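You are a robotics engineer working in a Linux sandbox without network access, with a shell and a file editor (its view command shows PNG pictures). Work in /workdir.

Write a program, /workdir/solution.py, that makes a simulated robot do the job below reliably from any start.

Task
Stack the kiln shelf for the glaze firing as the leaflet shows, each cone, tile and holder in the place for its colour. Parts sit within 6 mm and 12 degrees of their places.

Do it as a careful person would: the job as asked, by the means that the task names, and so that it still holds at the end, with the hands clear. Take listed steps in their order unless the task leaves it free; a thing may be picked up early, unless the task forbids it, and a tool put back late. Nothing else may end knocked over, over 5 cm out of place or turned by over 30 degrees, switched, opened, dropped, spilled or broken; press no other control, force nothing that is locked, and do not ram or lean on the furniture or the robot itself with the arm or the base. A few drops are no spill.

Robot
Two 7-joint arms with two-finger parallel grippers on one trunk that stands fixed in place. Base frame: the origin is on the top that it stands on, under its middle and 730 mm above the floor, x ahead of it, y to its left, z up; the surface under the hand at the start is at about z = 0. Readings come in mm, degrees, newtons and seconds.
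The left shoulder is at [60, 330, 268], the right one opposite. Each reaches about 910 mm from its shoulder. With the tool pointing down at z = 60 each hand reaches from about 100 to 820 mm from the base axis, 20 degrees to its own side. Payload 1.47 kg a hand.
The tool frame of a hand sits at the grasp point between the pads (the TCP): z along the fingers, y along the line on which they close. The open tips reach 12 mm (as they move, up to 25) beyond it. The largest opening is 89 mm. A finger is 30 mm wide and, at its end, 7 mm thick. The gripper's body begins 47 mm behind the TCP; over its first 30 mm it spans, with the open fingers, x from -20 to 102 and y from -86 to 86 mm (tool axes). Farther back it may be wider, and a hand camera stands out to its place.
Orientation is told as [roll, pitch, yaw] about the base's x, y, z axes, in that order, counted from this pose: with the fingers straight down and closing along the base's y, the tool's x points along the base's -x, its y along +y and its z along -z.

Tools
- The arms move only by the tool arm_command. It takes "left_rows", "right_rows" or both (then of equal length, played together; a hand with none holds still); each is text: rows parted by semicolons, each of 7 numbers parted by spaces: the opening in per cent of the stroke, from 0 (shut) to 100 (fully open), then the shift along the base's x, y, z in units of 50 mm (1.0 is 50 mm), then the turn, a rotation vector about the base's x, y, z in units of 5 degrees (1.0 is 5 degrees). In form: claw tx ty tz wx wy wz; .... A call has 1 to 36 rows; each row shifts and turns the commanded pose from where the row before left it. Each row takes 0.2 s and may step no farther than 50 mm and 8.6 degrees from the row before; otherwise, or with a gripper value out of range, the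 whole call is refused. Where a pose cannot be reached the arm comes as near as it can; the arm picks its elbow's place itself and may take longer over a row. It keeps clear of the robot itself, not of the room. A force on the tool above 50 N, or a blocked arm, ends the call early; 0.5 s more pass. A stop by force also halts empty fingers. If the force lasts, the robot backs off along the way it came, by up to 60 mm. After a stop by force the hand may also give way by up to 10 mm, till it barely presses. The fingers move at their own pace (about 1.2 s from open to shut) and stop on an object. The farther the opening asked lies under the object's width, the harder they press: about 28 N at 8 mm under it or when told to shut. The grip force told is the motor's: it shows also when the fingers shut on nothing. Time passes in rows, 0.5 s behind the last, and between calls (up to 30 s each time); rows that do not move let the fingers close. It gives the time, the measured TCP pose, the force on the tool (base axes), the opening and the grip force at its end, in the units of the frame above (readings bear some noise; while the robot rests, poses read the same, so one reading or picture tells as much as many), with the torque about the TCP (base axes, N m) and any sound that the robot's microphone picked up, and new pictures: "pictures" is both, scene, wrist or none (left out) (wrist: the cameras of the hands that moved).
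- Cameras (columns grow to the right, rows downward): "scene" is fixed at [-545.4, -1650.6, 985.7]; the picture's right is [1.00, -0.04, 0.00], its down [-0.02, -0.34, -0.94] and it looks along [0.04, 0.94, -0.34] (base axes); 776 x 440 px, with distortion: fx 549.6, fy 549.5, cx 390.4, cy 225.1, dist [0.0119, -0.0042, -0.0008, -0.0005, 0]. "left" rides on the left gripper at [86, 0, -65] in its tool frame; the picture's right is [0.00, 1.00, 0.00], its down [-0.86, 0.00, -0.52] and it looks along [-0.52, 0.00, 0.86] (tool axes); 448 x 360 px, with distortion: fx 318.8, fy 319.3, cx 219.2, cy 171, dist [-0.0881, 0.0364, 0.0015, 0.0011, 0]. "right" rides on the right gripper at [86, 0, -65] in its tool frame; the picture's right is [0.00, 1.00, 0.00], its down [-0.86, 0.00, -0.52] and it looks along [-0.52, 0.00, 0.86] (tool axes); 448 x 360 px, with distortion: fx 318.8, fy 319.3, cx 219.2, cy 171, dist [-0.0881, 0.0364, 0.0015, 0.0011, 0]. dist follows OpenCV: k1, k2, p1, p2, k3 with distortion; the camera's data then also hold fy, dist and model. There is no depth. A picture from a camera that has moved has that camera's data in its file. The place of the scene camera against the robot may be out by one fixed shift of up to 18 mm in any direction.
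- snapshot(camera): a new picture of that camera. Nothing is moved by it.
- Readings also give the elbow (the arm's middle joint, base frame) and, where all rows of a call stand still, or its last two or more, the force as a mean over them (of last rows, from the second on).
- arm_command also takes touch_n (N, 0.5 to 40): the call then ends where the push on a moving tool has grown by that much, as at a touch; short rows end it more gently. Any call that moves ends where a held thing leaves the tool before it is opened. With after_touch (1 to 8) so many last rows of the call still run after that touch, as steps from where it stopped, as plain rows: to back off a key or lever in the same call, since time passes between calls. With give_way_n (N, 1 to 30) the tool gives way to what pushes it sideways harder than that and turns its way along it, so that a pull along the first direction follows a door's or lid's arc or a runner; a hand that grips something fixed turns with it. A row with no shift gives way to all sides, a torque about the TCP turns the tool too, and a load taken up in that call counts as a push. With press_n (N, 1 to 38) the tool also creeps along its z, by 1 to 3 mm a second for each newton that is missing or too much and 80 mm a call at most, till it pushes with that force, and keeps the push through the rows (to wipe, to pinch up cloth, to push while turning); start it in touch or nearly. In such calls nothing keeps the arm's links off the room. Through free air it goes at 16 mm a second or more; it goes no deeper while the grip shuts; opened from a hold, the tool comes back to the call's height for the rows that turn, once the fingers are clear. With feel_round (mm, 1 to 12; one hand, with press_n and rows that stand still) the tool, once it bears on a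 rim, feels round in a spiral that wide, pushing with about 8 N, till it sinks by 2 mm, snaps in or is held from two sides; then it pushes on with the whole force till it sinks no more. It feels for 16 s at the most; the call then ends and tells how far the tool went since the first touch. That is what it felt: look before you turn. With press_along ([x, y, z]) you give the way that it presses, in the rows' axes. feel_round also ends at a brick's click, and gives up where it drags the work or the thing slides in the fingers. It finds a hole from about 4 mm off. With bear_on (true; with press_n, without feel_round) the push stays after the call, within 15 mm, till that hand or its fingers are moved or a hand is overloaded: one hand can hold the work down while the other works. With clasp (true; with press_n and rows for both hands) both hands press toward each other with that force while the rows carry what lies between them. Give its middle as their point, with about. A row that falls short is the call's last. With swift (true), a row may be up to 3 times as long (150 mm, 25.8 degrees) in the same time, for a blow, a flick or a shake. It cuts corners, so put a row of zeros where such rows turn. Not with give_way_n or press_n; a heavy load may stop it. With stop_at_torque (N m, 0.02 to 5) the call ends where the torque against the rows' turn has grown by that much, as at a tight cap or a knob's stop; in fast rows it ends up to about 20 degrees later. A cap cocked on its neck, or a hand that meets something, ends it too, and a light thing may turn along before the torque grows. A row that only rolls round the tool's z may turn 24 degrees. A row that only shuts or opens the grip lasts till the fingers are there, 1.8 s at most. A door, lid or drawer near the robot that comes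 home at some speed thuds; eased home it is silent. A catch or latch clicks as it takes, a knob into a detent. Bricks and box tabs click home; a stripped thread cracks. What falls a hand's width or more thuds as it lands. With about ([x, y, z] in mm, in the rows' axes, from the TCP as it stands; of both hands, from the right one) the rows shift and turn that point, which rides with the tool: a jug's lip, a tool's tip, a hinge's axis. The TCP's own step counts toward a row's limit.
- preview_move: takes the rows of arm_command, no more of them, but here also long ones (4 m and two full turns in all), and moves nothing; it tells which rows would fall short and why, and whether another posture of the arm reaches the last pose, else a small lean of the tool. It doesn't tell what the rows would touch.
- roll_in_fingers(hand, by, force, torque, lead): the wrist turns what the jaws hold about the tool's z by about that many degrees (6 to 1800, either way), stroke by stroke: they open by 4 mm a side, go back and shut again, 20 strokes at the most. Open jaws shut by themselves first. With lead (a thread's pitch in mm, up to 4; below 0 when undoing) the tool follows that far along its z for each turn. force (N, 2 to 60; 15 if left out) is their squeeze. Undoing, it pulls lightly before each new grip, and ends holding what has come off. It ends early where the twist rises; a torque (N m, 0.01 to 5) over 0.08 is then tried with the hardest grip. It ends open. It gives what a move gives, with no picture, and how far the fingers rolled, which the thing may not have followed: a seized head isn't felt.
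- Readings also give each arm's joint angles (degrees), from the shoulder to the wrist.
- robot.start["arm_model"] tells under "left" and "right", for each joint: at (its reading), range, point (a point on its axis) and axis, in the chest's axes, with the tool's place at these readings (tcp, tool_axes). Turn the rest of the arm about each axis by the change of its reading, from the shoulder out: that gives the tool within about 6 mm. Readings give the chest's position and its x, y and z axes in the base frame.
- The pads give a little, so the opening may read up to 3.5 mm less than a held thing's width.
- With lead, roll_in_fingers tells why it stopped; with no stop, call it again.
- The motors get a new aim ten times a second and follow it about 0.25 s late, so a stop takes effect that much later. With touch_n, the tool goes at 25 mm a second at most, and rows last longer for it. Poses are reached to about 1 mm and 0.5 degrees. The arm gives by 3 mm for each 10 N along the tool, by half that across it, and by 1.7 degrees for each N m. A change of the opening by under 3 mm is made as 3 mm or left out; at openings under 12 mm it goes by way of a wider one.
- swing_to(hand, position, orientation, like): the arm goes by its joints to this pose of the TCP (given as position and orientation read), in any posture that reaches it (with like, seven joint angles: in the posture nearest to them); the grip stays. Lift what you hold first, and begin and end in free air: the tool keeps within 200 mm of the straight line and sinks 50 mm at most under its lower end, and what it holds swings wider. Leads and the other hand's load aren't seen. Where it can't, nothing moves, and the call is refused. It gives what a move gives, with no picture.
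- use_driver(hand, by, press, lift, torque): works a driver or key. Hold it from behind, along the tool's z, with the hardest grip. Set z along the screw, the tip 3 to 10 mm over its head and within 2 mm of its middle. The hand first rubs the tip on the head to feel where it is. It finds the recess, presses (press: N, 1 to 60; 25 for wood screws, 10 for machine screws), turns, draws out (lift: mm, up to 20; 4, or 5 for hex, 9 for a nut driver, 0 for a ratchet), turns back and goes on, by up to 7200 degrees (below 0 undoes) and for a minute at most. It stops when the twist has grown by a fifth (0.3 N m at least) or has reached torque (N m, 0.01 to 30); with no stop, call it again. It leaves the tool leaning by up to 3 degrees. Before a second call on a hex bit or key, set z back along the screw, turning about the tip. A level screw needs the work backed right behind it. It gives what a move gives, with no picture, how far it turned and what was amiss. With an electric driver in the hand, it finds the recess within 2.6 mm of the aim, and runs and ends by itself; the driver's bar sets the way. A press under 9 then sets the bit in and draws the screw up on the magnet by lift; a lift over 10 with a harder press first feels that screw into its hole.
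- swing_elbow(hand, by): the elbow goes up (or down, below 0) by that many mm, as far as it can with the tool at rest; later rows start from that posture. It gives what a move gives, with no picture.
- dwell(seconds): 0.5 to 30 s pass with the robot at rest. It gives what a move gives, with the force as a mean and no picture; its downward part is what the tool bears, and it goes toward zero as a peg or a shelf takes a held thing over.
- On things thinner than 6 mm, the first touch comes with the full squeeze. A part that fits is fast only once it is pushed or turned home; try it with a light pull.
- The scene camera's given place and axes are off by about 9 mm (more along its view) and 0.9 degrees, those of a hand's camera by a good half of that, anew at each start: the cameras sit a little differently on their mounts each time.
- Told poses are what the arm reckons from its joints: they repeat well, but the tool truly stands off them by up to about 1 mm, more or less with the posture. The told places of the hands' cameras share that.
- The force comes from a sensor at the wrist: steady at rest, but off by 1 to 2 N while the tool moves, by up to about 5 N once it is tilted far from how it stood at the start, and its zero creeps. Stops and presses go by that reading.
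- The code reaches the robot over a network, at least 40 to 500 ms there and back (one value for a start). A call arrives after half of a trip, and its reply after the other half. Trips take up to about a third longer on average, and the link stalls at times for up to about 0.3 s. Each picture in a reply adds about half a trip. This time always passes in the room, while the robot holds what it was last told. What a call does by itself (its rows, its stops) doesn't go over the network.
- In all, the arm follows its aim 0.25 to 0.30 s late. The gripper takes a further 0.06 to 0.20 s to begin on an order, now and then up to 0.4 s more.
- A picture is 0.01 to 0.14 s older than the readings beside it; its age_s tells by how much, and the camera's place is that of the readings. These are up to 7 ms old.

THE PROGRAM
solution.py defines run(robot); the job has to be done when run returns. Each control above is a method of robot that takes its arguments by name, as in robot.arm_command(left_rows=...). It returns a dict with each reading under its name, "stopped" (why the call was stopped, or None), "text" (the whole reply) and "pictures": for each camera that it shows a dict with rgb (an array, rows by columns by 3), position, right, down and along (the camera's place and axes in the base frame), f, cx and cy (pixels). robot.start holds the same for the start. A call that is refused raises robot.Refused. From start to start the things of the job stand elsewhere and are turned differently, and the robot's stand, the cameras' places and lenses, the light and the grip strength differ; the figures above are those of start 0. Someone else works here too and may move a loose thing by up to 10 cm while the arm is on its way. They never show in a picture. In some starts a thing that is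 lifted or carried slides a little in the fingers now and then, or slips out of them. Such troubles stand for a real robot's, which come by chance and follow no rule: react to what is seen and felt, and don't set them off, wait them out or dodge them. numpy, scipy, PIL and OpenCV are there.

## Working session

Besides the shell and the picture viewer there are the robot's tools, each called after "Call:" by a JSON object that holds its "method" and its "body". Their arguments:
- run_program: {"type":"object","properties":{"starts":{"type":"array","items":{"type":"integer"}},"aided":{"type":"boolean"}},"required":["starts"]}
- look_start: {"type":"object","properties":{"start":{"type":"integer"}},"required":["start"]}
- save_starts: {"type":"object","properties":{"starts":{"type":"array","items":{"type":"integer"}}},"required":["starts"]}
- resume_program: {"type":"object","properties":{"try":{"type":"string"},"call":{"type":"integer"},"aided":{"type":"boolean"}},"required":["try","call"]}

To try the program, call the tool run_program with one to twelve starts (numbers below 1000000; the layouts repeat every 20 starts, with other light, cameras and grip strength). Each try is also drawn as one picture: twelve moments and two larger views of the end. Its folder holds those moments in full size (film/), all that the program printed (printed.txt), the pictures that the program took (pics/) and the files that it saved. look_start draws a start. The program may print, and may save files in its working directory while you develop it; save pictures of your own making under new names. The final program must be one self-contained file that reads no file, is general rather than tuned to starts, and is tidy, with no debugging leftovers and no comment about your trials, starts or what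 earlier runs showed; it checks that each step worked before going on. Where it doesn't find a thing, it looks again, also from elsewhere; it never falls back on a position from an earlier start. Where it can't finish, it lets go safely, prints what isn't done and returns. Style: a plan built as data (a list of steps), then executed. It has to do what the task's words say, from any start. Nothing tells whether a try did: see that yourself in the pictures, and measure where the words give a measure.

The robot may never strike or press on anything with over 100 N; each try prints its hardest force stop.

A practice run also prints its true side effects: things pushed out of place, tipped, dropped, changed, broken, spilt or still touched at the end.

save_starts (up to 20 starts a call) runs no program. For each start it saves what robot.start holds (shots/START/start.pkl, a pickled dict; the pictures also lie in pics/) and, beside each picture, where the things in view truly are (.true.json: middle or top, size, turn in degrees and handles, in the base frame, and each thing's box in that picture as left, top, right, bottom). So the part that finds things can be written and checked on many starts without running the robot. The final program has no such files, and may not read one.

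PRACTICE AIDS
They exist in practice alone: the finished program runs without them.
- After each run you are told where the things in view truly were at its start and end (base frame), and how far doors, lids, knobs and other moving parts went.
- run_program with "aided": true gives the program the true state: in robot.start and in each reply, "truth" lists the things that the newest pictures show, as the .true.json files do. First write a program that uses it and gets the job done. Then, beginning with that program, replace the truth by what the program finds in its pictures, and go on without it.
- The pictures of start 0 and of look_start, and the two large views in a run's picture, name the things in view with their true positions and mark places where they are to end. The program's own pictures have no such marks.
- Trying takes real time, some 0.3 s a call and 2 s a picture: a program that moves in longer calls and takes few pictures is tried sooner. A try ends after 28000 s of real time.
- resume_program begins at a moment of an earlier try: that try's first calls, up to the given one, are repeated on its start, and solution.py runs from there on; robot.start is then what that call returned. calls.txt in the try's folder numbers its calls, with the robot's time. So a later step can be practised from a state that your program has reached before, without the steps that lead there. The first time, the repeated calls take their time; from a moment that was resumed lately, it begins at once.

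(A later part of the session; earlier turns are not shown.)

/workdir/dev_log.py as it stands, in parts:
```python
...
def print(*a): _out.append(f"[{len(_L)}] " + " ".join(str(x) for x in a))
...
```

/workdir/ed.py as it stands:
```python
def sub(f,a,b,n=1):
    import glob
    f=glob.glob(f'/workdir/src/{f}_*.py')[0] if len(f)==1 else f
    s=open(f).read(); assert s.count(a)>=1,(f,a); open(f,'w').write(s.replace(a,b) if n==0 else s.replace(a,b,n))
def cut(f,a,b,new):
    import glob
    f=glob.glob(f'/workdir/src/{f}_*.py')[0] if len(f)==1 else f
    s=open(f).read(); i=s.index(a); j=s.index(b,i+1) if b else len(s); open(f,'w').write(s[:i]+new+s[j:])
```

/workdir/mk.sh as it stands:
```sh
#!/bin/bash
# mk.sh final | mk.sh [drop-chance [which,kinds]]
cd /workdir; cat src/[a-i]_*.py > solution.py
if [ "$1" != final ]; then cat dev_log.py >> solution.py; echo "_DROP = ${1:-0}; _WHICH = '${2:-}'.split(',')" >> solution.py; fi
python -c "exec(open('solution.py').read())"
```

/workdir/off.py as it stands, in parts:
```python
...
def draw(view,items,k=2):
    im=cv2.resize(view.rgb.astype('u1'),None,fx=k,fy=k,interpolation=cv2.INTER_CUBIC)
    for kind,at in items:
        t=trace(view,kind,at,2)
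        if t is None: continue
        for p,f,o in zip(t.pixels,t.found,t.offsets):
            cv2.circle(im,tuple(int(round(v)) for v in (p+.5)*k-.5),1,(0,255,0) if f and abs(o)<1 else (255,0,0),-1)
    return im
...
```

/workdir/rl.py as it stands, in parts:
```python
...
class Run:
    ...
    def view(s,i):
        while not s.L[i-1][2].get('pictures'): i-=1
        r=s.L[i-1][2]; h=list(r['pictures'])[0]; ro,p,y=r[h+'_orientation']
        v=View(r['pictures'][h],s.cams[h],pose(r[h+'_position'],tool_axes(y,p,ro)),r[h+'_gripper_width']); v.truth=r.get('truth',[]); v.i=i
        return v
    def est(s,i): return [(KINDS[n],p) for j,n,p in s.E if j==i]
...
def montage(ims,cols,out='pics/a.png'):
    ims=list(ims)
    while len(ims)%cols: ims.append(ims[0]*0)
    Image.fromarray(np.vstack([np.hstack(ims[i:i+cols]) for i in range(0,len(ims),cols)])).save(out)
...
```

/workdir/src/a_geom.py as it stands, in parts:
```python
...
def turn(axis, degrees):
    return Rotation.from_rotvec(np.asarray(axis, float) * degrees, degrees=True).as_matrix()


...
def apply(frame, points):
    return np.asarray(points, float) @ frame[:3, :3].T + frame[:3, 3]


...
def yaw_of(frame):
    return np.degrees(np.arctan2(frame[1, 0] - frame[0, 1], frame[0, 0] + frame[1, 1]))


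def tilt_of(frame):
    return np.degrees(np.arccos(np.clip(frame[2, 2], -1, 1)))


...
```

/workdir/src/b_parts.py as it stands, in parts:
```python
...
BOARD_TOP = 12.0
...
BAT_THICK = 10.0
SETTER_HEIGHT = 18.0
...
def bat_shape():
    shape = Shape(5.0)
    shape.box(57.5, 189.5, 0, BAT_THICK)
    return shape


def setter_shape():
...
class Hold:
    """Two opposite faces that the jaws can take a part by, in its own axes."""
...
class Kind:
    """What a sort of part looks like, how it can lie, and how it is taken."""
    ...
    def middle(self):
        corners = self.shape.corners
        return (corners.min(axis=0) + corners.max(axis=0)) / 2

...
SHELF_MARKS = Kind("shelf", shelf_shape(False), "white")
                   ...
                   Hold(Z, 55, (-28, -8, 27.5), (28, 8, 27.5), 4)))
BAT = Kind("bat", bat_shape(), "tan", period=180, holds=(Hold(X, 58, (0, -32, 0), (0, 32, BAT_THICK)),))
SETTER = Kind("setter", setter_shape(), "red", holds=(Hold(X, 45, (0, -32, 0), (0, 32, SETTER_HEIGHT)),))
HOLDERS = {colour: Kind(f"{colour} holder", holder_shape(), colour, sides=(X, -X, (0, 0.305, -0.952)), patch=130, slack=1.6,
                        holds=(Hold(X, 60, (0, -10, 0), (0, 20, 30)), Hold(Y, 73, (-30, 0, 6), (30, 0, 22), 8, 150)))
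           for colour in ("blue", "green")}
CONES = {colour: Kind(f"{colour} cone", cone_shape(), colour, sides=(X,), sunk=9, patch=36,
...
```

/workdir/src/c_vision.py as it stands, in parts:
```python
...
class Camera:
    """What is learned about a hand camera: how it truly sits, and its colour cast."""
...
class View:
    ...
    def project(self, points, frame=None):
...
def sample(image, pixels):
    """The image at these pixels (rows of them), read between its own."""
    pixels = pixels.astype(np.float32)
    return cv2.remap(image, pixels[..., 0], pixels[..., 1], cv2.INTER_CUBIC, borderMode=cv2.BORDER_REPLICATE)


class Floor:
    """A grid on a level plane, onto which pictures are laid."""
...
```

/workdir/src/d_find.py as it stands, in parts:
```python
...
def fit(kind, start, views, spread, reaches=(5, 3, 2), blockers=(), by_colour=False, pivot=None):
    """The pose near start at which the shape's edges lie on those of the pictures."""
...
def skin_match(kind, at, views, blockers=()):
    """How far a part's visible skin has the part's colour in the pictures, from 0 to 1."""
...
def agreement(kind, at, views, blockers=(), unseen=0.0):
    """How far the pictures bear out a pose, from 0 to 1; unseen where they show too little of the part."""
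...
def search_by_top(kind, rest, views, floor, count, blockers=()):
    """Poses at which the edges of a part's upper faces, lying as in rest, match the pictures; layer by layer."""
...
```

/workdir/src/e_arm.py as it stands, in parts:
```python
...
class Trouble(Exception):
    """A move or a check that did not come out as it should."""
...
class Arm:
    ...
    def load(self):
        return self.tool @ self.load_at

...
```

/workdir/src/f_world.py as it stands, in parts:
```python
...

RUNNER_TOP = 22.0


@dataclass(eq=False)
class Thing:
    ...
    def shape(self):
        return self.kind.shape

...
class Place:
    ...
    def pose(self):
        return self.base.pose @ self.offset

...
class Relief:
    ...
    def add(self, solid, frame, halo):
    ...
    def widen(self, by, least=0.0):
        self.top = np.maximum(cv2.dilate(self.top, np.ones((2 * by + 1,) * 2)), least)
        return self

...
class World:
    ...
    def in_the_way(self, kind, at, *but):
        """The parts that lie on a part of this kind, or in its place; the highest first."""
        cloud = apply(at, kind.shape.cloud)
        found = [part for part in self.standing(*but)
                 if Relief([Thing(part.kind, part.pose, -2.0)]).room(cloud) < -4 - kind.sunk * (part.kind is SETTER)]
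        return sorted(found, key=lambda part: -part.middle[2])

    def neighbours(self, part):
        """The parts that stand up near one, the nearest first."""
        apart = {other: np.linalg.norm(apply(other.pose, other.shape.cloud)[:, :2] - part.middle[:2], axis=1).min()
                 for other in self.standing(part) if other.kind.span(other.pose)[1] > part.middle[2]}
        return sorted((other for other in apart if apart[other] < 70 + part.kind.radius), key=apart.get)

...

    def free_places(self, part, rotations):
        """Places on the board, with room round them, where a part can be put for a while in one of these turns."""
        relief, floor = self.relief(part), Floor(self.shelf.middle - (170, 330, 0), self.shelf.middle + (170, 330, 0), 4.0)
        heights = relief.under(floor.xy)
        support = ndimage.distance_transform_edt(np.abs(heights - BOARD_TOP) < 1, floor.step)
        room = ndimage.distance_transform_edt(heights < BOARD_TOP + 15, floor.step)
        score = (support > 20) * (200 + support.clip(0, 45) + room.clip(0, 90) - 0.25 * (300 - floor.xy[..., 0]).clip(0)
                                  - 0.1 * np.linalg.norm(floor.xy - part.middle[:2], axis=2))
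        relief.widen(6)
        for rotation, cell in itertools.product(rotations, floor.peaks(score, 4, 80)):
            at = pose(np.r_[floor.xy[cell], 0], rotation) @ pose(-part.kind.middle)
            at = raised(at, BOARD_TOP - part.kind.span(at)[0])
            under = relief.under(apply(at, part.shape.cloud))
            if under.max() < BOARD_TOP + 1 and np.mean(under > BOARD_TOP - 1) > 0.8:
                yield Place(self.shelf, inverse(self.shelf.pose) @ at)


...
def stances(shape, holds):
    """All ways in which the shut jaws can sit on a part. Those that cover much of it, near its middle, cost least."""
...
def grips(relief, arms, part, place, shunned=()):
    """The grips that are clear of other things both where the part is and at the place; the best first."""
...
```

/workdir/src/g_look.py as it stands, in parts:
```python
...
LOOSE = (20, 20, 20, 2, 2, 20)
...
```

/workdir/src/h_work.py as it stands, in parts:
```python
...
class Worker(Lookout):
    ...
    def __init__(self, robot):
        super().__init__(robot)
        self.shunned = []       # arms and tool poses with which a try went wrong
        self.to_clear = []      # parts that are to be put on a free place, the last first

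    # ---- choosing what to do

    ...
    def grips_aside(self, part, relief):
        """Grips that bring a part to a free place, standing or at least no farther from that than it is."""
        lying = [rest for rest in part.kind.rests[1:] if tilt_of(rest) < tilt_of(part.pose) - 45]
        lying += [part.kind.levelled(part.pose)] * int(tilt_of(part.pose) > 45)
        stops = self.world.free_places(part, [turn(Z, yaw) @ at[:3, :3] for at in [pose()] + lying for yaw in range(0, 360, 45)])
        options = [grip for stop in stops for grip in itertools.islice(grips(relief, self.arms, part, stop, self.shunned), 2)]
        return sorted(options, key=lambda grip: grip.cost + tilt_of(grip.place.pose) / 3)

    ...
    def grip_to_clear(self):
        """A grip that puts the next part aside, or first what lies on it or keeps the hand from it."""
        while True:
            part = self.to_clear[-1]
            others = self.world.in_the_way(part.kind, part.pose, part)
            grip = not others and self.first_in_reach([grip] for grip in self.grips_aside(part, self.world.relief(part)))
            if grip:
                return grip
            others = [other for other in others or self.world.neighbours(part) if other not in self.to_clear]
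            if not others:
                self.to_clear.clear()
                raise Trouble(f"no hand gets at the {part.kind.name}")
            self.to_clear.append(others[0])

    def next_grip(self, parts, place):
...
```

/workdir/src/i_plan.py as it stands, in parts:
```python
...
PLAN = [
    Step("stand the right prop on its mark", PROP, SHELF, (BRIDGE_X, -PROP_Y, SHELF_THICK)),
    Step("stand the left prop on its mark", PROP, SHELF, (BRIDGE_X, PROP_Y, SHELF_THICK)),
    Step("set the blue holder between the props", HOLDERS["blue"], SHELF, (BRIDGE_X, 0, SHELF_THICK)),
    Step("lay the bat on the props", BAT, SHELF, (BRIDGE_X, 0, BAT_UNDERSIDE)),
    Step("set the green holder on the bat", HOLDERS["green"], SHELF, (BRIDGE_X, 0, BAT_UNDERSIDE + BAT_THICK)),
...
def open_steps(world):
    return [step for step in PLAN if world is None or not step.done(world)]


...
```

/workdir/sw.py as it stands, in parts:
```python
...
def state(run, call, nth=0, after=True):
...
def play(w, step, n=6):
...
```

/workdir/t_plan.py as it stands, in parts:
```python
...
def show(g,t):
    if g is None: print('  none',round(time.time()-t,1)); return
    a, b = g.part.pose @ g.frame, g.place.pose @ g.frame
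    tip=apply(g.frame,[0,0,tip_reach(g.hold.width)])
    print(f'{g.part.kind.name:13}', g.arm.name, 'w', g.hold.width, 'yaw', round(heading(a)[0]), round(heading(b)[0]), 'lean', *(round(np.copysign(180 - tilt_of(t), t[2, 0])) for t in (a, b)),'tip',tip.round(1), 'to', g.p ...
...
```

```bash
cd /workdir && cat > /tmp/q.py <<'E'
from sw import *
R,w,part,s,views,floor=state('025_start1019',157)
for p in w.world.parts+w.world.fixtures: print(p.kind.name, None if p.pose is None else (p.pose[:3,3].round(1), round(yaw_of(p.pose)), round(tilt_of(p.pose),1)))
montage([draw(v,[(BAT,part.pose)],1.3) for v in views[:4]],2)
relief=w.world.relief(part)
for st in stances(BAT.shape,BAT.holds):
    down=-part.pose[2,:3]@st.axes
    if down[2]<0.6: continue
    room=relief.room(apply(part.pose,st.tips))
    print(down.round(2), len(room), room.max().round(1), st.spots[room.argmax()])
E
python /tmp/q.py 2>&1 || PYTHONPATH=. python /tmp/q.py
```

```text
blue holder (array([363.5,  26.4,  24.5]), 0, np.float64(0.0))
green holder (array([ 288.4, -278.8,   12. ]), 106, np.float64(0.0))
setter (array([162. , 208.7,  12. ]), 117, np.float64(0.0))
bat (array([374.5, 224.1,  16. ]), 118, np.float64(4.4))
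prop (array([364.1, 106.2,  23.9]), 1, np.float64(0.0))
prop (array([364. , -54.2,  23.8]), 0, np.float64(0.0))
blue tile (array([ 268.8, -215.8,   12. ]), 0, np.float64(0.0))
green tile (array([ 268.7, -144.7,   12. ]), 0, np.float64(0.0))
pink cone (array([ 188.7, -179.7,   12. ]), 0, np.float64(0.0))
yellow cone (array([ 188.8, -239.7,   12. ]), 0, np.float64(0.0))
white cone (array([ 188.1, -119.6,   12. ]), -1, np.float64(0.0))
shelf (array([303.5,  26. ,  12. ]), 0, np.float64(0.0))
board (array([303.5,  26. ,  12. ]), 0, np.float64(0.0))
leaflet (array([303.5,  26. ,  12. ]), 0, np.float64(0.0))
column (array([ 60. , 330.1,   0. ]), 0, np.float64(0.0))
column (array([  60. , -329.9,    0. ]), 0, np.float64(0.0))
runners (array([413.1, 240.6,  22. ]), 0, np.float64(0.0))
rack (array([ 268.8, -214.4,   12. ]), 0, np.float64(0.0))
rack (array([ 268.5, -144.4,   12. ]), 0, np.float64(0.0))
[ 0.73 -0.07  0.68] 96 2.8 [ 0.   19.65 27.48]
[-0.73  0.07  0.68] 96 2.8 [ 0.   19.65 27.48]
[ 0.53 -0.07  0.84] 336 3.0 [ 0.   27.38 28.43]
[-0.53  0.07  0.84] 336 3.0 [ 0.   27.38 28.43]
[ 0.29 -0.07  0.95] 485 3.4 [ 0.   22.92 28.71]
[-0.29  0.07  0.95] 485 3.4 [ 0.   22.92 28.71]
[ 0.04 -0.07  1.  ] 340 -0.9 [ 0.   14.   28.83]
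[-0.04  0.07  1.  ] 340 -0.9 [ 0.   14.   28.83]
[-0.22 -0.07  0.97] 485 3.7 [  0.   -22.92  28.71]
[0.22 0.07 0.97] 485 3.7 [  0.   -22.92  28.71]
[-0.47 -0.07  0.88] 336 4.2 [  0.   -29.12  27.43]
[0.47 0.07 0.88] 336 4.2 [  0.   -29.12  27.43]
[-0.68 -0.07  0.73] 96 4.4 [  0.   -30.96  27.48]
[0.68 0.07 0.73] 96 4.4 [  0.   -30.96  27.48]
```

View /workdir/pics/a.png

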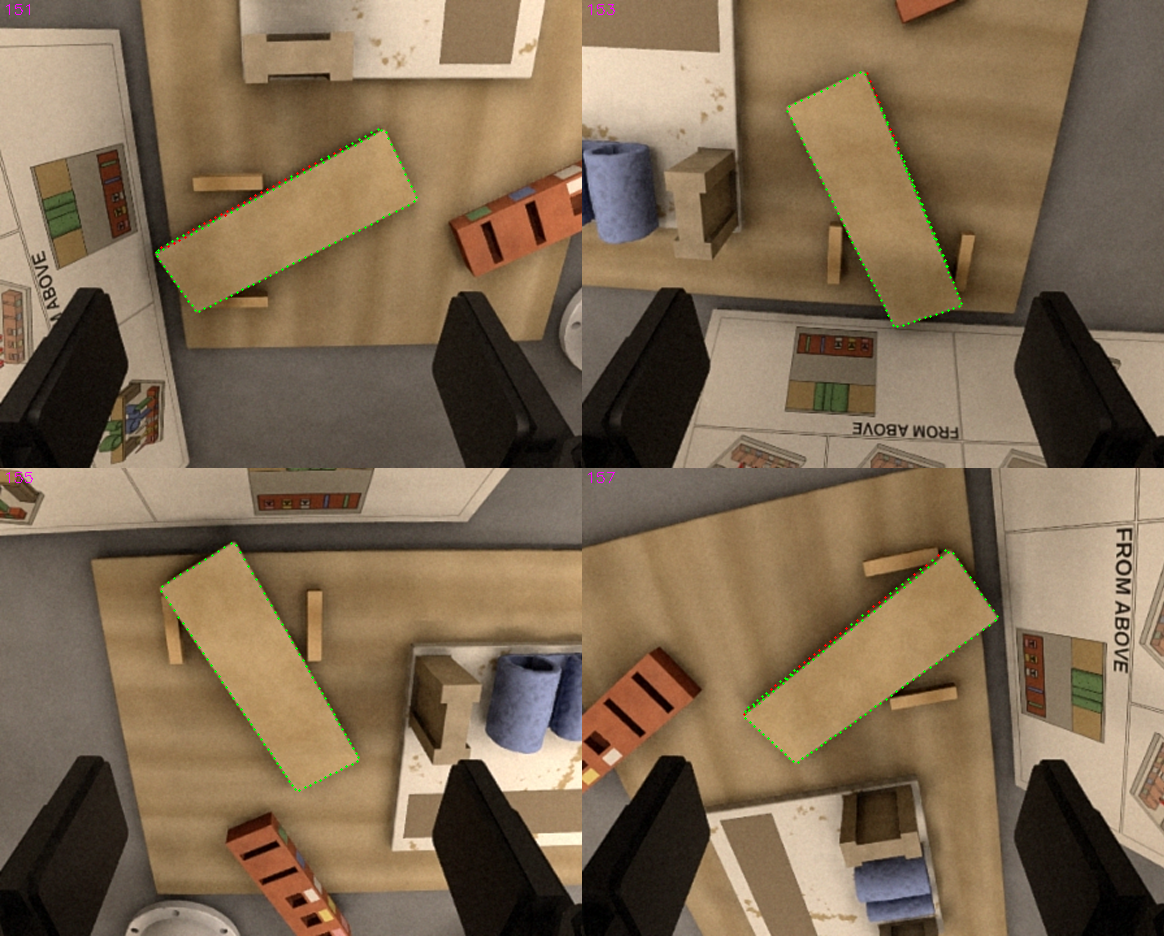

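```bash
cd /workdir && cat > /tmp/q.py <<'E'
from sw import *
R,w,part,s,views,floor=state('025_start1019',157)
relief=w.world.relief(part)
place=PLAN[3].place(w.world)
print([p.kind.name for p in w.world.in_the_way(BAT,part.pose,part)],[p.kind.name for p in w.world.in_the_way(BAT,place.pose,part)])
for g in itertools.islice(grips(relief,w.arms,part,place),5): show(g,time.time())
print('aside')
for g in w.grips_aside(part,relief)[:5]: show(g,time.time())
print(len(list(w.world.free_places(part,[turn(Z,y) for y in range(0,360,45)]))))
E
PYTHONPATH=. python /tmp/q.py; sed -n 150,162p runs/025_start1019/calls.txt | cut -c1-250
```

```text
150 429.6 s preview_move
151 433.3 s arm_command
152 433.7 s preview_move
153 437.4 s arm_command
154 437.9 s preview_move
155 443.8 s arm_command
156 444.3 s preview_move
157 449.4 s arm_command
158 454.8 s arm_command
159 460.2 s preview_move
160 464.2 s arm_command
161 465.8 s arm_command
162 466.9 s arm_commandTraceback (most recent call last):
  File "/tmp/q.py", line 1, in <module>
    from sw import *
  File "/workdir/sw.py", line 1, in <module>
    from rl import *
  File "/workdir/rl.py", line 4, in <module>
    exec(''.join(open(f).read() for f in sorted(glob.glob('/workdir/src/[a-i]_*.py'))))
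    ~~~~^^^^^^^^^^^^^^^^^^^^^^^^^^^^^^^^^^^^^^^^^^^^^^^^^^^^^^^^^^^^^^^^^^^^^^^^^^^^^^^
  File "<string>", line 6, in <module>
ModuleNotFoundError: No module named 'cv2'
```

```bash
cd /workdir && echo $PYTHONPATH; python /tmp/q.py
```

```text
[] []
aside
4
```

```bash
cd /workdir && cat > /tmp/e.py <<'E'
from ed import *
sub('b','''BAT = Kind("bat", bat_shape(), "tan", period=180, holds=(Hold(X, 58, (0, -32, 0), (0, 32, BAT_THICK)),))
SETTER = Kind("setter", setter_shape(), "red", holds=(Hold(X, 45, (0, -32, 0), (0, 32, SETTER_HEIGHT)),))
''','''BAT = Kind("bat", bat_shape(), "tan", period=180,
           holds=tuple(Hold(X, 58, (0, y - 32, 0), (0, y + 32, BAT_THICK), abs(y) / 3) for y in (0, -30, 30)))
SETTER = Kind("setter", setter_shape(), "red",
              holds=tuple(Hold(X, 45, (0, y - 32, 0), (0, y + 32, SETTER_HEIGHT), abs(y) / 3) for y in (0, -30, 30)))
''')
sub('f','''RUNNER_TOP = 22.0
''','''RUNNER_TOP = 22.0
ELBOW_ROOM = 70.0               # things this near to a part may keep a hand from it
''')
sub('f','if apart[other] < 70 + part.kind.radius','if apart[other] < ELBOW_ROOM + part.kind.radius')
sub('f','''    def free_places(self, part, rotations):
''','''    def free_places(self, part, rotations, away_from=()):
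''')
sub('f','''        relief.widen(6)
''','''        for other in away_from:
            score *= np.linalg.norm(floor.xy - other.middle[:2], axis=2) > ELBOW_ROOM + other.kind.radius + part.kind.radius
        relief.widen(6)
''')
sub('h','''        self.to_clear = []      # parts that are to be put on a free place, the last first
''','''        self.to_clear = []      # parts that are to be put on a free place, the last first
        self.made_way = set()   # pairs of a part and a neighbour that has been moved for its sake
''')
sub('h','''        stops = self.world.free_places(part, [turn(Z, yaw) @ at[:3, :3] for at in [pose()] + lying for yaw in range(0, 360, 45)])
''','''        turns = [turn(Z, yaw) @ at[:3, :3] for at in [pose()] + lying for yaw in range(0, 360, 45)]
        stops = self.world.free_places(part, turns, self.to_clear[:-1])
''')
sub('h','''            others = [other for other in others or self.world.neighbours(part) if other not in self.to_clear]
            if not others:
                self.to_clear.clear()
                raise Trouble(f"no hand gets at the {part.kind.name}")
            self.to_clear.append(others[0])
''','''            others = others or [other for other in self.world.neighbours(part) if (part, other) not in self.made_way]
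            other = next((other for other in others if other not in self.to_clear), None)
            if other is None:
                self.to_clear.clear()
                raise Trouble(f"no hand gets at the {part.kind.name}")
            self.to_clear.append(other)
            self.made_way.add((part, other))
''')
E
python /tmp/e.py; cat > /tmp/q.py <<'E'
from sw import *
R,w,part,s,views,floor=state('025_start1019',157)
print(play(w,PLAN[3]))
print('--- with middle hold only')
BAT.holds=BAT.holds[:1]
R,w,part,s,views,floor=state('025_start1019',157)
for k in range(6):
    st=open_steps(w.world)[0]; print(st.words); print(play(w,st,1))
E
python /tmp/q.py
```

```text
bat           left w 58 yaw -152 90 lean 4 0 tip [  0.  -34.    4.5] to [363.  26.  79.] 0 open 78.0 78.0 cost 12.3 s 0.3
True
--- with middle hold only
lay the bat on the props
prop          left w 56 yaw 91 180 lean 0 0 tip [ 0.  -0.  22.5] to [177.  88.  12.] 0 open 76.0 76.0 cost 0.4 s 7.5
False
stand the left prop on its mark
setter        left w 45 yaw 27 135 lean 30 30 tip [ 0.   6.1 10.4] to [ 377. -160.   12.] 0 open 65.0 65.0 cost 11.2 s 1.6
False
stand the left prop on its mark
bat           left w 58 yaw -154 90 lean 62 60 tip [ 0.  19.6 14. ] to [305. 288.  12.] 0 open 78.0 78.0 cost 28.1 s 1.3
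False
stand the left prop on its mark
prop          left w 56 yaw 0 90 lean 0 0 tip [ 0.  -0.  22.5] to [363. 106.  24.] 0 open 76.0 76.0 cost 0.4 s 0.2
True
lay the bat on the props
bat           left w 58 yaw -90 90 lean 0 0 tip [ 0.  -0.   2.5] to [363.  26.  79.] 0 open 78.0 78.0 cost 1.4 s 0.1
True
set the green holder on the bat
green holder  left w 60 yaw -164 90 lean 0 0 tip [ 0.   5.  21.5] to [363.  26.  89.] 0 open 68.0 80.0 cost 5.1 s 0.4
True
```

```bash
cd /workdir && ./mk.sh 0.8 prop,holder,bat,setter && cat dev_log.py | head -120
```

```text
# ================================================================ DEV ONLY
import pickle, time, traceback
np.set_printoptions(suppress=True, precision=2, linewidth=200)
_L = []; _out = []; _p = print; _W = []; _E = []; _S = []; _N = {}
def print(*a): _out.append(f"[{len(_L)}] " + " ".join(str(x) for x in a))
class _Proxy:
    def __init__(s, r):
        s.r, s.start = r, r.start; s.Refused = r.Refused
        s.rng = np.random.default_rng(int(abs(sum(r.start['left_position'])) * 10 + r.start['pictures']['left']['rgb'].sum()) % 100000); s.drop = False
    def __getattr__(s, n):
        f = getattr(s.r, n)
        def g(**k):
            fake = False
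            if n == 'arm_command' and s.drop and k.get('touch_n') == 3:
                s.drop -= 1
                if not s.drop:
                    fake = True
                    key = [x for x in k if x.endswith('_rows')][0]; rows = k[key].split(';')
                    cut = int(s.rng.integers(0, max(1, len(rows) - 2))); claw = float(rows[0].split()[0])
                    rows = rows[:cut] + [f"{min(100, claw + 16)} " + r.split(' ', 1)[1] for r in rows[cut:cut + 2]] + [f"{min(100, claw + 16)} 0 0 0 0 0 0"] * 3
                    k = {key: ';'.join(rows[-36:]), 'touch_n': 3}; print('INJECTED DROP at row', cut)
            rep = dict(f(**k))
            if fake: rep['stopped'] = 'stopped: the held thing left the tool (injected)'; _W[0].fake = True
            _L.append((n, k, rep))
            if 'sound' in rep.get('text', '').lower() or 'thud' in rep.get('text', ''): print('SOUND', [l for l in rep['text'].split('\n') if 'sound' in l.lower() or 'thud' in l])
            return rep
        return g
def _kind_of(n):
    for w, k in (('prop', PROP), ('bat', BAT), ('setter', SETTER), ('shelf', SHELF)):
        if w in n: return k
    for D, k in ((HOLDERS, 'holder'), (CONES, 'cone'), (TILES, 'tile')):
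        if k in n: return ([v for c, v in D.items() if c in n] + [None])[0]
def _err(kind, at):
    T = next((r['truth'] for n, k, r in _L[::-1] if r.get('pictures') and 'truth' in r), [])
    T = [t for t in T if _kind_of(t['name']) is kind]
    if not T or at is None: return ''
    m = apply(at, kind.middle); t = min(T, key=lambda t: np.linalg.norm(m - t['centre']))
    return f"err {(m - t['centre']).round(1)} {wrap(yaw_of(at) - t['yaw'] - 90, kind.period):.1f} tilt {tilt_of(at):.0f}/{t['tilt']}"
def _wrap(cls, name, after=None, before=None):
    f = getattr(cls, name)
    def g(self, *a, **k):
        if before: before(self, *a, **k)
        r = f(self, *a, **k)
        if after: after(self, r, *a, **k)
        return r
    setattr(cls, name, g)
def _ag(world, part, at, views):
    if at is None: return None
    r = agreement(part.kind, at, views, world.standing(part), None)
    return r if r is None else round(r, 2)
def _vid(views): return [v.call for v in views]
_wrap(Arm, 'view', lambda a, v: setattr(v, 'call', len(_L)))
def _searched(world, at, part, views, floor, spread, rests, *more):
    print('search', part.kind.name, None if at is None else (_ag(world, part, at, nearest_views(views, apply(at, part.kind.middle), ())), apply(at, part.kind.middle).round().tolist(), round(yaw_of(at)), round(tilt_of(at))), _err(part.kind, at) if len(rests) > 1 or part.last is not None else '')
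    if at is not None: _E.append((len(_L), part.kind.name, at.copy()))
    _S.append(dict(call=len(_L), part=world.parts.index(part), poses=[p.pose for p in world.parts], last=part.last, views=_vid(views), floor=(floor.xy[0, 0], floor.xy[-1, -1], floor.step), rests=len(rests), spread=spread, at=at, shelf=world.shelf.pose, racks=[(f.kind.name, f.pose) for f in world.fixtures[5:]]))
_wrap(World, 'search', _searched)
def _confirmed(w, r, part, views, spread=LEVEL, *a, **k):
    s = _ag(w.world, part, part.pose, views)
    if part.kind is SHELF: print('  load shelf', r, s, _err(part.kind, part.pose))
    elif spread is LEVEL or not r or (s is not None and s < 0.45): print('  confirm' if spread is LEVEL else '  review', part.kind.name, r, s, _err(part.kind, part.pose))
    _E.append((len(_L), part.kind.name, part.pose.copy()))
_wrap(Lookout, 'confirm', _confirmed)
def _grip(w, g):
    a, b = g.part.pose @ g.frame, g.place.pose @ g.frame
    print('GRIP', g.part.kind.name, g.arm.name, 'w', g.hold.width, 'yaw', round(heading(a)[0]), round(heading(b)[0]), 'lean', *(round(np.copysign(180 - tilt_of(t), t[2, 0])) for t in (a, b)), 'to', g.place.pose[:3, 3].round(), 'open', g.taking, g.leaving, 'cost', round(g.cost, 1), 'cpu', round(time.process_time() - _t0))
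_wrap(Worker, 'reach_for', before=_grip)
def _loaded(w, r, arm, *a, **k):
    g = arm.grip; d = arm.load_at @ g.frame; s = agreement(g.part.kind.shaded, arm.load, [arm.view()], w.world.standing())
    print('  SLID' if r else '  load', round(s, 2), 'w', arm.opening, d[:3, 3].round(1), turn_vector(d[:3, :3]).round(1)[1], _err(g.part.kind, arm.load))
    _E.append((len(_L), g.part.kind.name, arm.load))
_wrap(Worker, 'see_load', _loaded)
_wrap(Worker, 'let_go', before=lambda w, arm, at: print('  let go', (arm.load - at)[:3, 3].round(1)))
_wrap(Arm, 'feel_round', lambda a, r: print('  feel', [l for l in a.reply['text'].split('\n') if 'first touch' in l], a.reply['stopped']))
def _carry(w, arm, place):
    name = arm.grip.part.kind.name; _N[name] = _N.get(name, 0) + 1
    if _N[name] == 1 and arm.robot.rng.random() < _DROP and any(x in name for x in _WHICH): arm.robot.drop = int(arm.robot.rng.integers(1, 3))
_wrap(Worker, 'carry', before=_carry)
_wrap(Worker, 'carry_along', lambda w, r, *a: r or print('  carry interrupted'))
_wrap(Lookout, 'follow_shelf', lambda w, r, views: print('  load shelf', round(agreement(SHELF, w.world.shelf.pose, views, w.world.standing(), 1.0), 2), _err(SHELF, w.world.shelf.pose)))
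_wrap(Worker, '__init__', lambda w, r, *a: _W.append(w))
_run = run
def run(robot):
    global _t0
    _t0 = time.process_time()
    try: _run(_Proxy(robot))
    except Exception: print(traceback.format_exc())
    print('cpu', round(time.process_time() - _t0), 'calls', len(_L), 'troubles', sum('Trouble:' in l for l in _out))
    open('dev.txt', 'w').write("\n".join(_out) + "\n")
    pickle.dump((dict(robot.start), _L), open('log.pkl', 'wb'))
    pickle.dump(({a.name: (a.camera.mount, a.camera.cast) for a in _W[0].arms}, _E), open('est.pkl', 'wb'))
    pickle.dump(_S, open('search.pkl', 'wb'))
    _p("\n".join(_out[-2:])[-120:])
```

Call:
{"method": "run_program", "body": {"starts": [1019,1025,1026,1028], "aided": true}}

```text
start 1019: the program ran to its end; ended at 912 s after 324 calls; force stops 0; side effects: none; picture: runs/026_start1019/film.png
truly, at the start (base frame, mm): kiln prop middle [308.0, 170.0, 40.0], turned -90.0 degrees; kiln prop middle [325.0, 301.0, 40.0], turned -56.0 degrees; narrow kiln bat middle [413.0, 240.0, 27.0], turned -90.0 degrees; test setter middle [161.0, 208.0, 21.0], turned 27.0 degrees; pink witness cone middle [188.0, -180.0, 45.0], turned -90.0 degrees; white witness cone middle [188.0, -120.0, 45.0], turned -90.0 degrees; unfired blue phone holder middle [388.0, -192.0, 32.0], turned 81.0 degrees; pale green glaze tile middle [268.0, -145.0, 42.0], turned -90.0 degrees; unfired green phone holder middle [287.0, -279.0, 32.0], turned 16.0 degrees; marked kiln shelf middle [303.0, 25.0, 18.0], turned -90.0 degrees; kiln load ware board middle [303.0, 25.0, 11.0], turned -90.0 degrees; glaze load leaflet middle [578.0, 295.0, 133.0], turned -90.0 degrees
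truly, at the end (base frame, mm): kiln prop middle [363.0, -55.0, 52.0], turned -90.0 degrees; kiln prop middle [363.0, 105.0, 52.0], turned -90.0 degrees; narrow kiln bat middle [362.0, 26.0, 84.0], turned 90.0 degrees; test setter middle [247.0, 26.0, 33.0], turned -91.0 degrees; pink witness cone middle [248.0, 94.0, 66.0], turned -91.0 degrees; yellow witness cone middle [247.0, 63.0, 66.0], turned -90.0 degrees; white witness cone middle [247.0, 32.0, 66.0], turned -91.0 degrees; pale blue glaze tile middle [246.0, -4.0, 61.0], turned 90.0 degrees; unfired blue phone holder middle [363.0, 25.0, 44.0], turned -90.0 degrees; pale green glaze tile middle [246.0, -38.0, 61.0], turned 90.0 degrees; unfired green phone holder middle [364.0, 26.0, 109.0], turned -90.0 degrees; stout former middle [378.0, -649.0, 21.0], turned -90.0 degrees; glaze load leaflet middle [578.0, 295.0, 133.0], turned -90.0 degrees; former rest middle [378.0, -670.0, 6.0], turned -90.0 degrees; black tray middle [188.0, -725.0, 15.0], turned -90.0 degrees
[324] The shelf is stacked.
[324] cpu 44 calls 324 troubles 3

start 1025: the program ran to its end; ended at 920 s after 359 calls; force stops 0; side effects: none; picture: runs/026_start1025/film.png
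truly, at the start (base frame, mm): kiln prop middle [306.0, 283.0, 40.0], turned 75.0 degrees; kiln prop middle [331.0, 124.0, 40.0], turned -76.0 degrees; narrow kiln bat middle [413.0, 190.0, 27.0], turned -90.0 degrees; test setter middle [203.0, 193.0, 21.0], turned -90.0 degrees; pink witness cone middle [188.0, -230.0, 45.0], turned -90.0 degrees; yellow witness cone middle [188.0, -290.0, 45.0], turned -90.0 degrees; white witness cone middle [188.0, -170.0, 45.0], turned -90.0 degrees; pale blue glaze tile middle [268.0, -265.0, 42.0], turned -90.0 degrees; unfired blue phone holder middle [378.0, -186.0, 32.0], turned -90.0 degrees; pale green glaze tile middle [268.0, -195.0, 42.0], turned -90.0 degrees; unfired green phone holder middle [414.0, -299.0, 32.0], turned -105.0 degrees; glaze load leaflet middle [578.0, 245.0, 133.0], turned -90.0 degrees; marked kiln shelf middle [303.0, -25.0, 18.0], turned -90.0 degrees; kiln load ware board middle [303.0, -25.0, 11.0], turned -90.0 degrees
truly, at the end (base frame, mm): kiln prop middle [363.0, 54.0, 52.0], turned 90.0 degrees; kiln prop middle [363.0, -104.0, 52.0], turned -90.0 degrees; narrow kiln bat middle [363.0, -25.0, 84.0], turned -90.0 degrees; test setter middle [249.0, -25.0, 33.0], turned -90.0 degrees; pink witness cone middle [248.0, 43.0, 66.0], turned -90.0 degrees; yellow witness cone middle [248.0, 12.0, 66.0], turned -90.0 degrees; white witness cone middle [249.0, -20.0, 66.0], turned -90.0 degrees; pale blue glaze tile middle [249.0, -56.0, 61.0], turned -90.0 degrees; unfired blue phone holder middle [363.0, -24.0, 44.0], turned -90.0 degrees; pale green glaze tile middle [249.0, -90.0, 61.0], turned -90.0 degrees; unfired green phone holder middle [363.0, -24.0, 109.0], turned -90.0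 degrees; stout former middle [378.0, -699.0, 21.0], turned -90.0 degrees; glaze load leaflet middle [578.0, 245.0, 133.0], turned -90.0 degrees; former rest middle [378.0, -720.0, 6.0], turned -90.0 degrees
[359] The shelf is stacked.
[359] cpu 61 calls 359 troubles 4

start 1026: the program ran to its end; ended at 1134 s after 401 calls; force stops 0; side effects: none; picture: runs/026_start1026/film.png
truly, at the start (base frame, mm): kiln prop middle [383.0, 301.0, 40.0], turned 171.0 degrees; kiln prop middle [361.0, 191.0, 40.0], turned 30.0 degrees; narrow kiln bat middle [463.0, 240.0, 27.0], turned -90.0 degrees; test setter middle [226.0, 222.0, 21.0], turned 21.0 degrees; pink witness cone middle [238.0, -180.0, 45.0], turned -90.0 degrees; white witness cone middle [238.0, -120.0, 45.0], turned -90.0 degrees; pale blue glaze tile middle [318.0, -215.0, 42.0], turned -90.0 degrees; unfired blue phone holder middle [407.0, -122.0, 32.0], turned -179.0 degrees; pale green glaze tile middle [318.0, -145.0, 42.0], turned -90.0 degrees; unfired green phone holder middle [496.0, -308.0, 29.0], turned 172.0 degrees; marked kiln shelf middle [353.0, 25.0, 18.0], turned -90.0 degrees; kiln load ware board middle [353.0, 25.0, 11.0], turned -90.0 degrees; glaze load leaflet middle [628.0, 295.0, 133.0], turned -90.0 degrees
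truly, at the end (base frame, mm): kiln prop middle [414.0, 104.0, 52.0], turned 90.0 degrees; kiln prop middle [413.0, -55.0, 52.0], turned -90.0 degrees; narrow kiln bat middle [414.0, 26.0, 84.0], turned -90.0 degrees; test setter middle [299.0, 26.0, 33.0], turned -90.0 degrees; pink witness cone middle [298.0, 95.0, 66.0], turned -90.0 degrees; yellow witness cone middle [299.0, 62.0, 66.0], turned -89.0 degrees; white witness cone middle [299.0, 32.0, 66.0], turned -89.0 degrees; pale blue glaze tile middle [300.0, -4.0, 61.0], turned -90.0 degrees; unfired blue phone holder middle [413.0, 26.0, 44.0], turned -90.0 degrees; pale green glaze tile middle [300.0, -38.0, 61.0], turned -90.0 degrees; unfired green phone holder middle [413.0, 27.0, 109.0], turned -90.0 degrees; stout former middle [428.0, -649.0, 21.0], turned -90.0 degrees; former rest middle [428.0, -670.0, 6.0], turned -90.0 degrees; black tray middle [238.0, -725.0, 15.0], turned -90.0 degrees; glaze load leaflet middle [628.0, 295.0, 133.0], turned -90.0 degrees
[401] The shelf is stacked.
[401] cpu 81 calls 401 troubles 5

start 1028: the program ran to its end; ended at 466 s after 126 calls; force stops 0; side effects: none; picture: runs/026_start1028/film.png
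truly, at the start (base frame, mm): kiln prop middle [308.0, 120.0, 40.0], turned -90.0 degrees; kiln prop middle [349.0, 186.0, 40.0], turned -26.0 degrees; narrow kiln bat middle [413.0, 190.0, 27.0], turned -90.0 degrees; test setter middle [169.0, 136.0, 21.0], turned -5.0 degrees; pink witness cone middle [188.0, -230.0, 45.0], turned -90.0 degrees; yellow witness cone middle [188.0, -290.0, 45.0], turned -90.0 degrees; white witness cone middle [188.0, -170.0, 45.0], turned -90.0 degrees; pale blue glaze tile middle [268.0, -265.0, 42.0], turned -90.0 degrees; unfired blue phone holder middle [378.0, -186.0, 32.0], turned -90.0 degrees; pale green glaze tile middle [268.0, -195.0, 42.0], turned -90.0 degrees; unfired green phone holder middle [474.0, -165.0, 30.0], turned 80.0 degrees; glaze load leaflet middle [578.0, 245.0, 133.0], turned -90.0 degrees; marked kiln shelf middle [303.0, -25.0, 18.0], turned -90.0 degrees; kiln load ware board middle [303.0, -25.0, 11.0], turned -90.0 degrees
truly, at the end (base frame, mm): kiln prop middle [308.0, 120.0, 40.0], turned -90.0 degrees; kiln prop middle [349.0, 186.0, 40.0], turned -26.0 degrees; narrow kiln bat middle [413.0, 190.0, 27.0], turned -90.0 degrees; test setter middle [169.0, 136.0, 21.0], turned -5.0 degrees; pink witness cone middle [188.0, -230.0, 45.0], turned -90.0 degrees; yellow witness cone middle [188.0, -290.0, 45.0], turned -90.0 degrees; white witness cone middle [188.0, -170.0, 45.0], turned -90.0 degrees; pale blue glaze tile middle [268.0, -265.0, 42.0], turned -90.0 degrees; unfired blue phone holder middle [378.0, -186.0, 32.0], turned -90.0 degrees; pale green glaze tile middle [268.0, -195.0, 42.0], turned -90.0 degrees; unfired green phone holder middle [474.0, -165.0, 30.0], turned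 80.0 degrees; stout former middle [378.0, -699.0, 21.0], turned -90.0 degrees; glaze load leaflet middle [578.0, 245.0, 133.0], turned -90.0 degrees; former rest middle [378.0, -720.0, 6.0], turned -90.0 degrees
[126] Not done: stand the green tile in its slot
[126] cpu 11 calls 126 troubles 8
```

```bash
cd /workdir && cut -c1-200 runs/026_start1028/dev.txt | head -40; python rl.py 026_start1028 4 0.9 $(python - <<'E'
import pickle
st,L=pickle.load(open('runs/026_start1028/log.pkl','rb'))
print(*[i+1 for i,(n,k,r) in enumerate(L) if r.get('pictures')][:16])
E
)
```

```text
[16] Trouble: the right camera does not show the shelf's marks
[31] Trouble: the right camera does not show the shelf's marks
[47] Trouble: the right camera does not show the shelf's marks
[62] Trouble: the right camera does not show the shelf's marks
[78] Trouble: the right camera does not show the shelf's marks
[93] Trouble: the right camera does not show the shelf's marks
[109] Trouble: the right camera does not show the shelf's marks
[124] Trouble: the right camera does not show the shelf's marks
[126] Not done: stand the right prop on its mark
[126] Not done: stand the left prop on its mark
[126] Not done: set the blue holder between the props
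[126] Not done: lay the bat on the props
[126] Not done: set the green holder on the bat
[126] Not done: put the setter on its mark
[126] Not done: stand the yellow cone in its socket
[126] Not done: stand the pink cone in its socket
[126] Not done: stand the white cone in its socket
[126] Not done: stand the blue tile in its slot
[126] Not done: stand the green tile in its slot
[126] cpu 11 calls 126 troubles 8
```

View /workdir/pics/a.png

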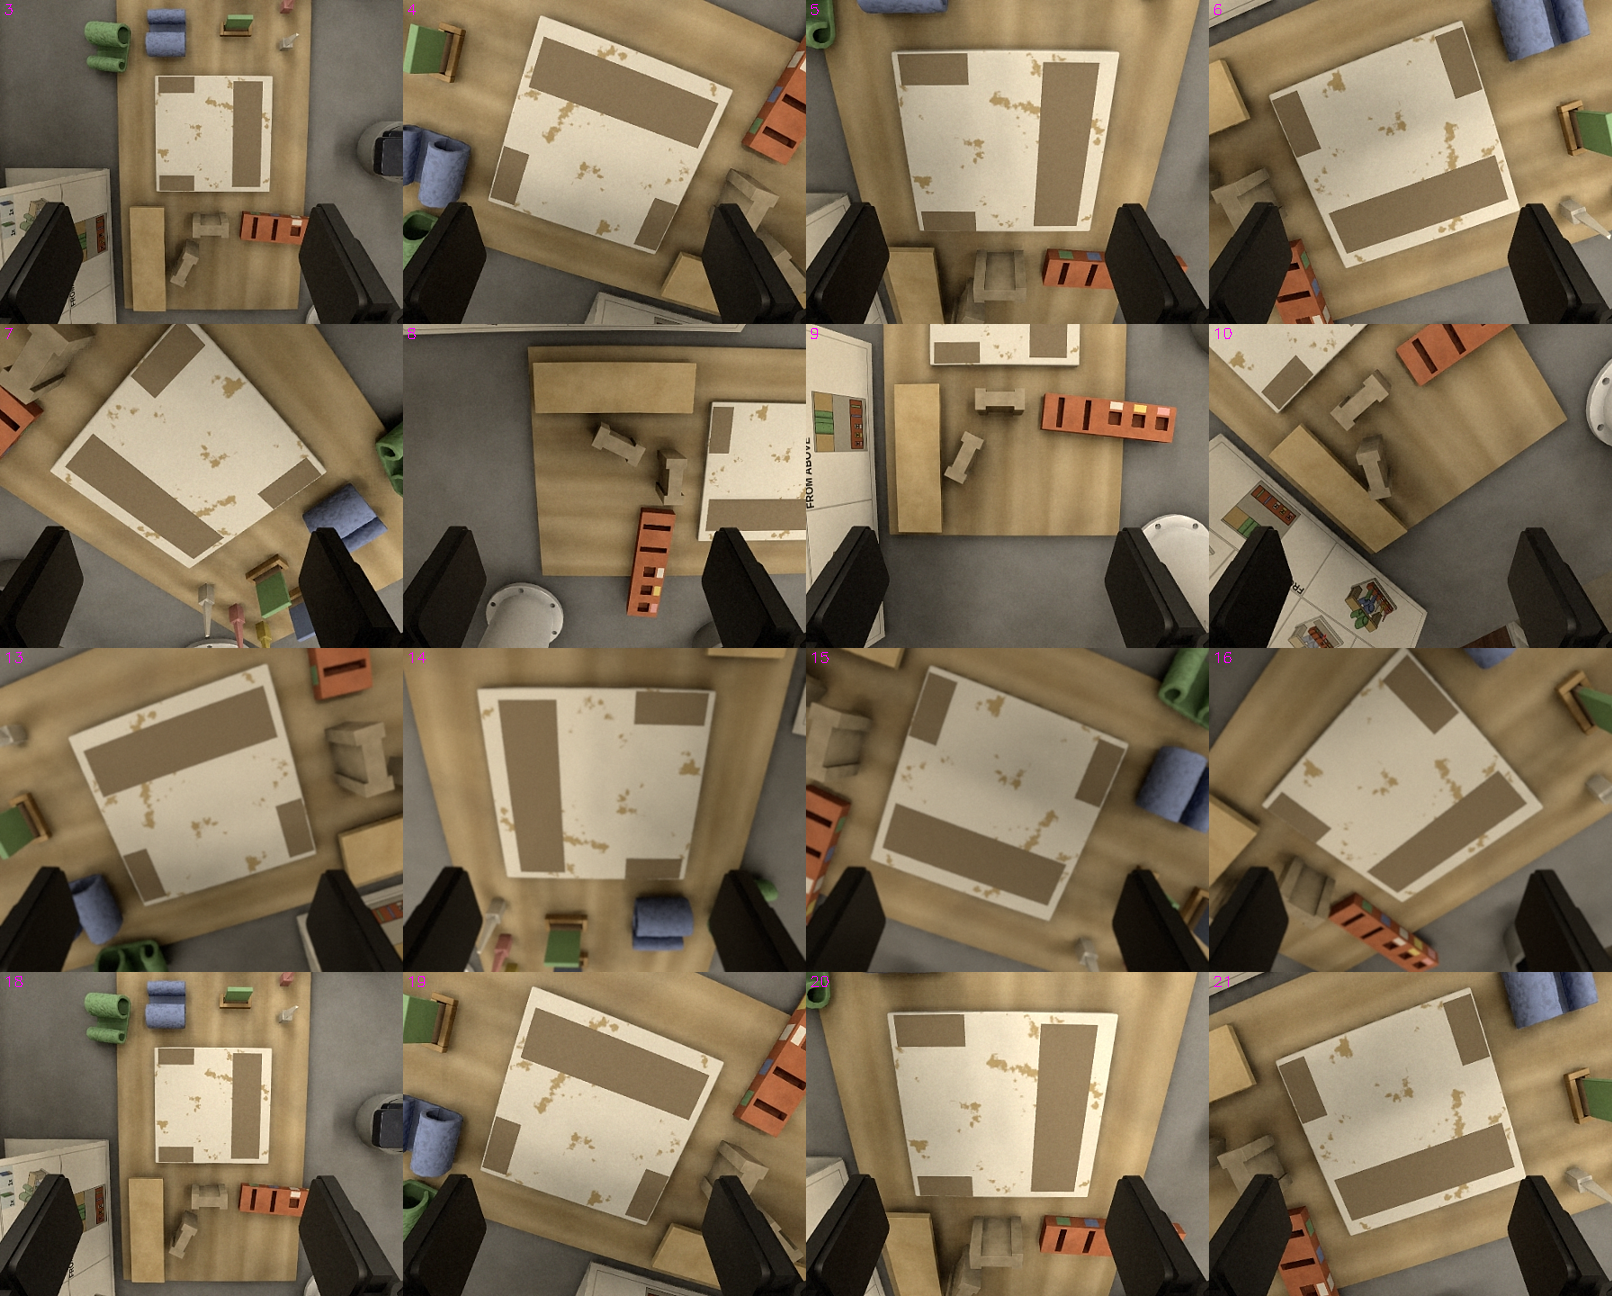

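```bash
cd /workdir && cat > /tmp/q.py <<'E'
from rl import *
R=Run('026_start1028')
for h in R.cams: R.cams[h]=Camera()
mid=np.array([303,-25,24])
for c in (3,4,5,6,7,13,14,15,16):
    v=R.view(c)
    fits=[fit(SHELF_MARKS, at, [v], LOOSE, (6, 4, 2, 2)) for at in search_by_top(SHELF_MARKS, pose(BOARD_TOP * Z), [v], Floor(mid-140,mid+140,2.5), 2)]
    for at in fits:
        sk=apply(at,SHELF_MARKS.shape.skin)
        print(c,at[:3,3].round(),round(yaw_of(at)),round(agreement(SHELF_MARKS.shaded,at,[v]),2),round(skin_match(SHELF_MARKS,at,[v]),2), np.median(sample(v.tint,v.project(sk)[None])[0],axis=0))
E
python /tmp/q.py; python - <<'E'
import pickle,glob,numpy as np
np.set_printoptions(precision=2,suppress=True)
C=[]
for f in sorted(glob.glob('/workdir/runs/*/est.pkl')):
    c,_=pickle.load(open(f,'rb'))
    C+=[v[1] for v in c.values()]
C=np.array(C); print(len(C),C.mean(0),C.std(0),C.min(0),C.max(0))
E
```

```text
3 [307. -31.  11.] 0 0.95 0.91 [ 0.07 -0.14]
3 [428. -32.  19.] 179 0.52 0.26 [ 0.16 -0.34]
4 [300. -29.  10.] 0 0.94 0.92 [ 0.06 -0.14]
4 [421. -30.  10.] 179 0.49 0.23 [ 0.17 -0.37]
5 [306. -29.   9.] 0 0.95 0.94 [ 0.06 -0.14]
5 [429. -30.   7.] 179 0.54 -0.0 [ 0.17 -0.37]
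6 [310. -24.  10.] 0 0.98 0.9 [ 0.06 -0.14]
6 [431. -25.  10.] 179 0.68 0.0 [ 0.16 -0.34]
7 [305. -19.   8.] 0 0.99 0.94 [ 0.07 -0.14]
7 [369. -18.  12.] 180 0.52 0.8 [ 0.06 -0.14]
13 [303. -27.  18.] -1 0.94 0.55 [ 0.07 -0.15]
13 [423. -28.  17.] 179 0.68 0.18 [ 0.17 -0.38]
14 [303. -23.  18.] -1 0.9 0.56 [ 0.07 -0.15]
14 [423. -25.  19.] 179 0.74 0.11 [ 0.17 -0.38]
15 [304. -22.  19.] -1 0.96 0.56 [ 0.07 -0.15]
15 [425. -23.  22.] 180 0.76 0.0 [ 0.17 -0.36]
16 [307. -24.  18.] -1 0.93 0.57 [ 0.07 -0.15]
16 [427. -26.  17.] 179 0.68 0.0 [ 0.17 -0.37]
82 [ 0.04 -0.08] [0.03 0.03] [-0.06 -0.14] [0.1  0.01]
```

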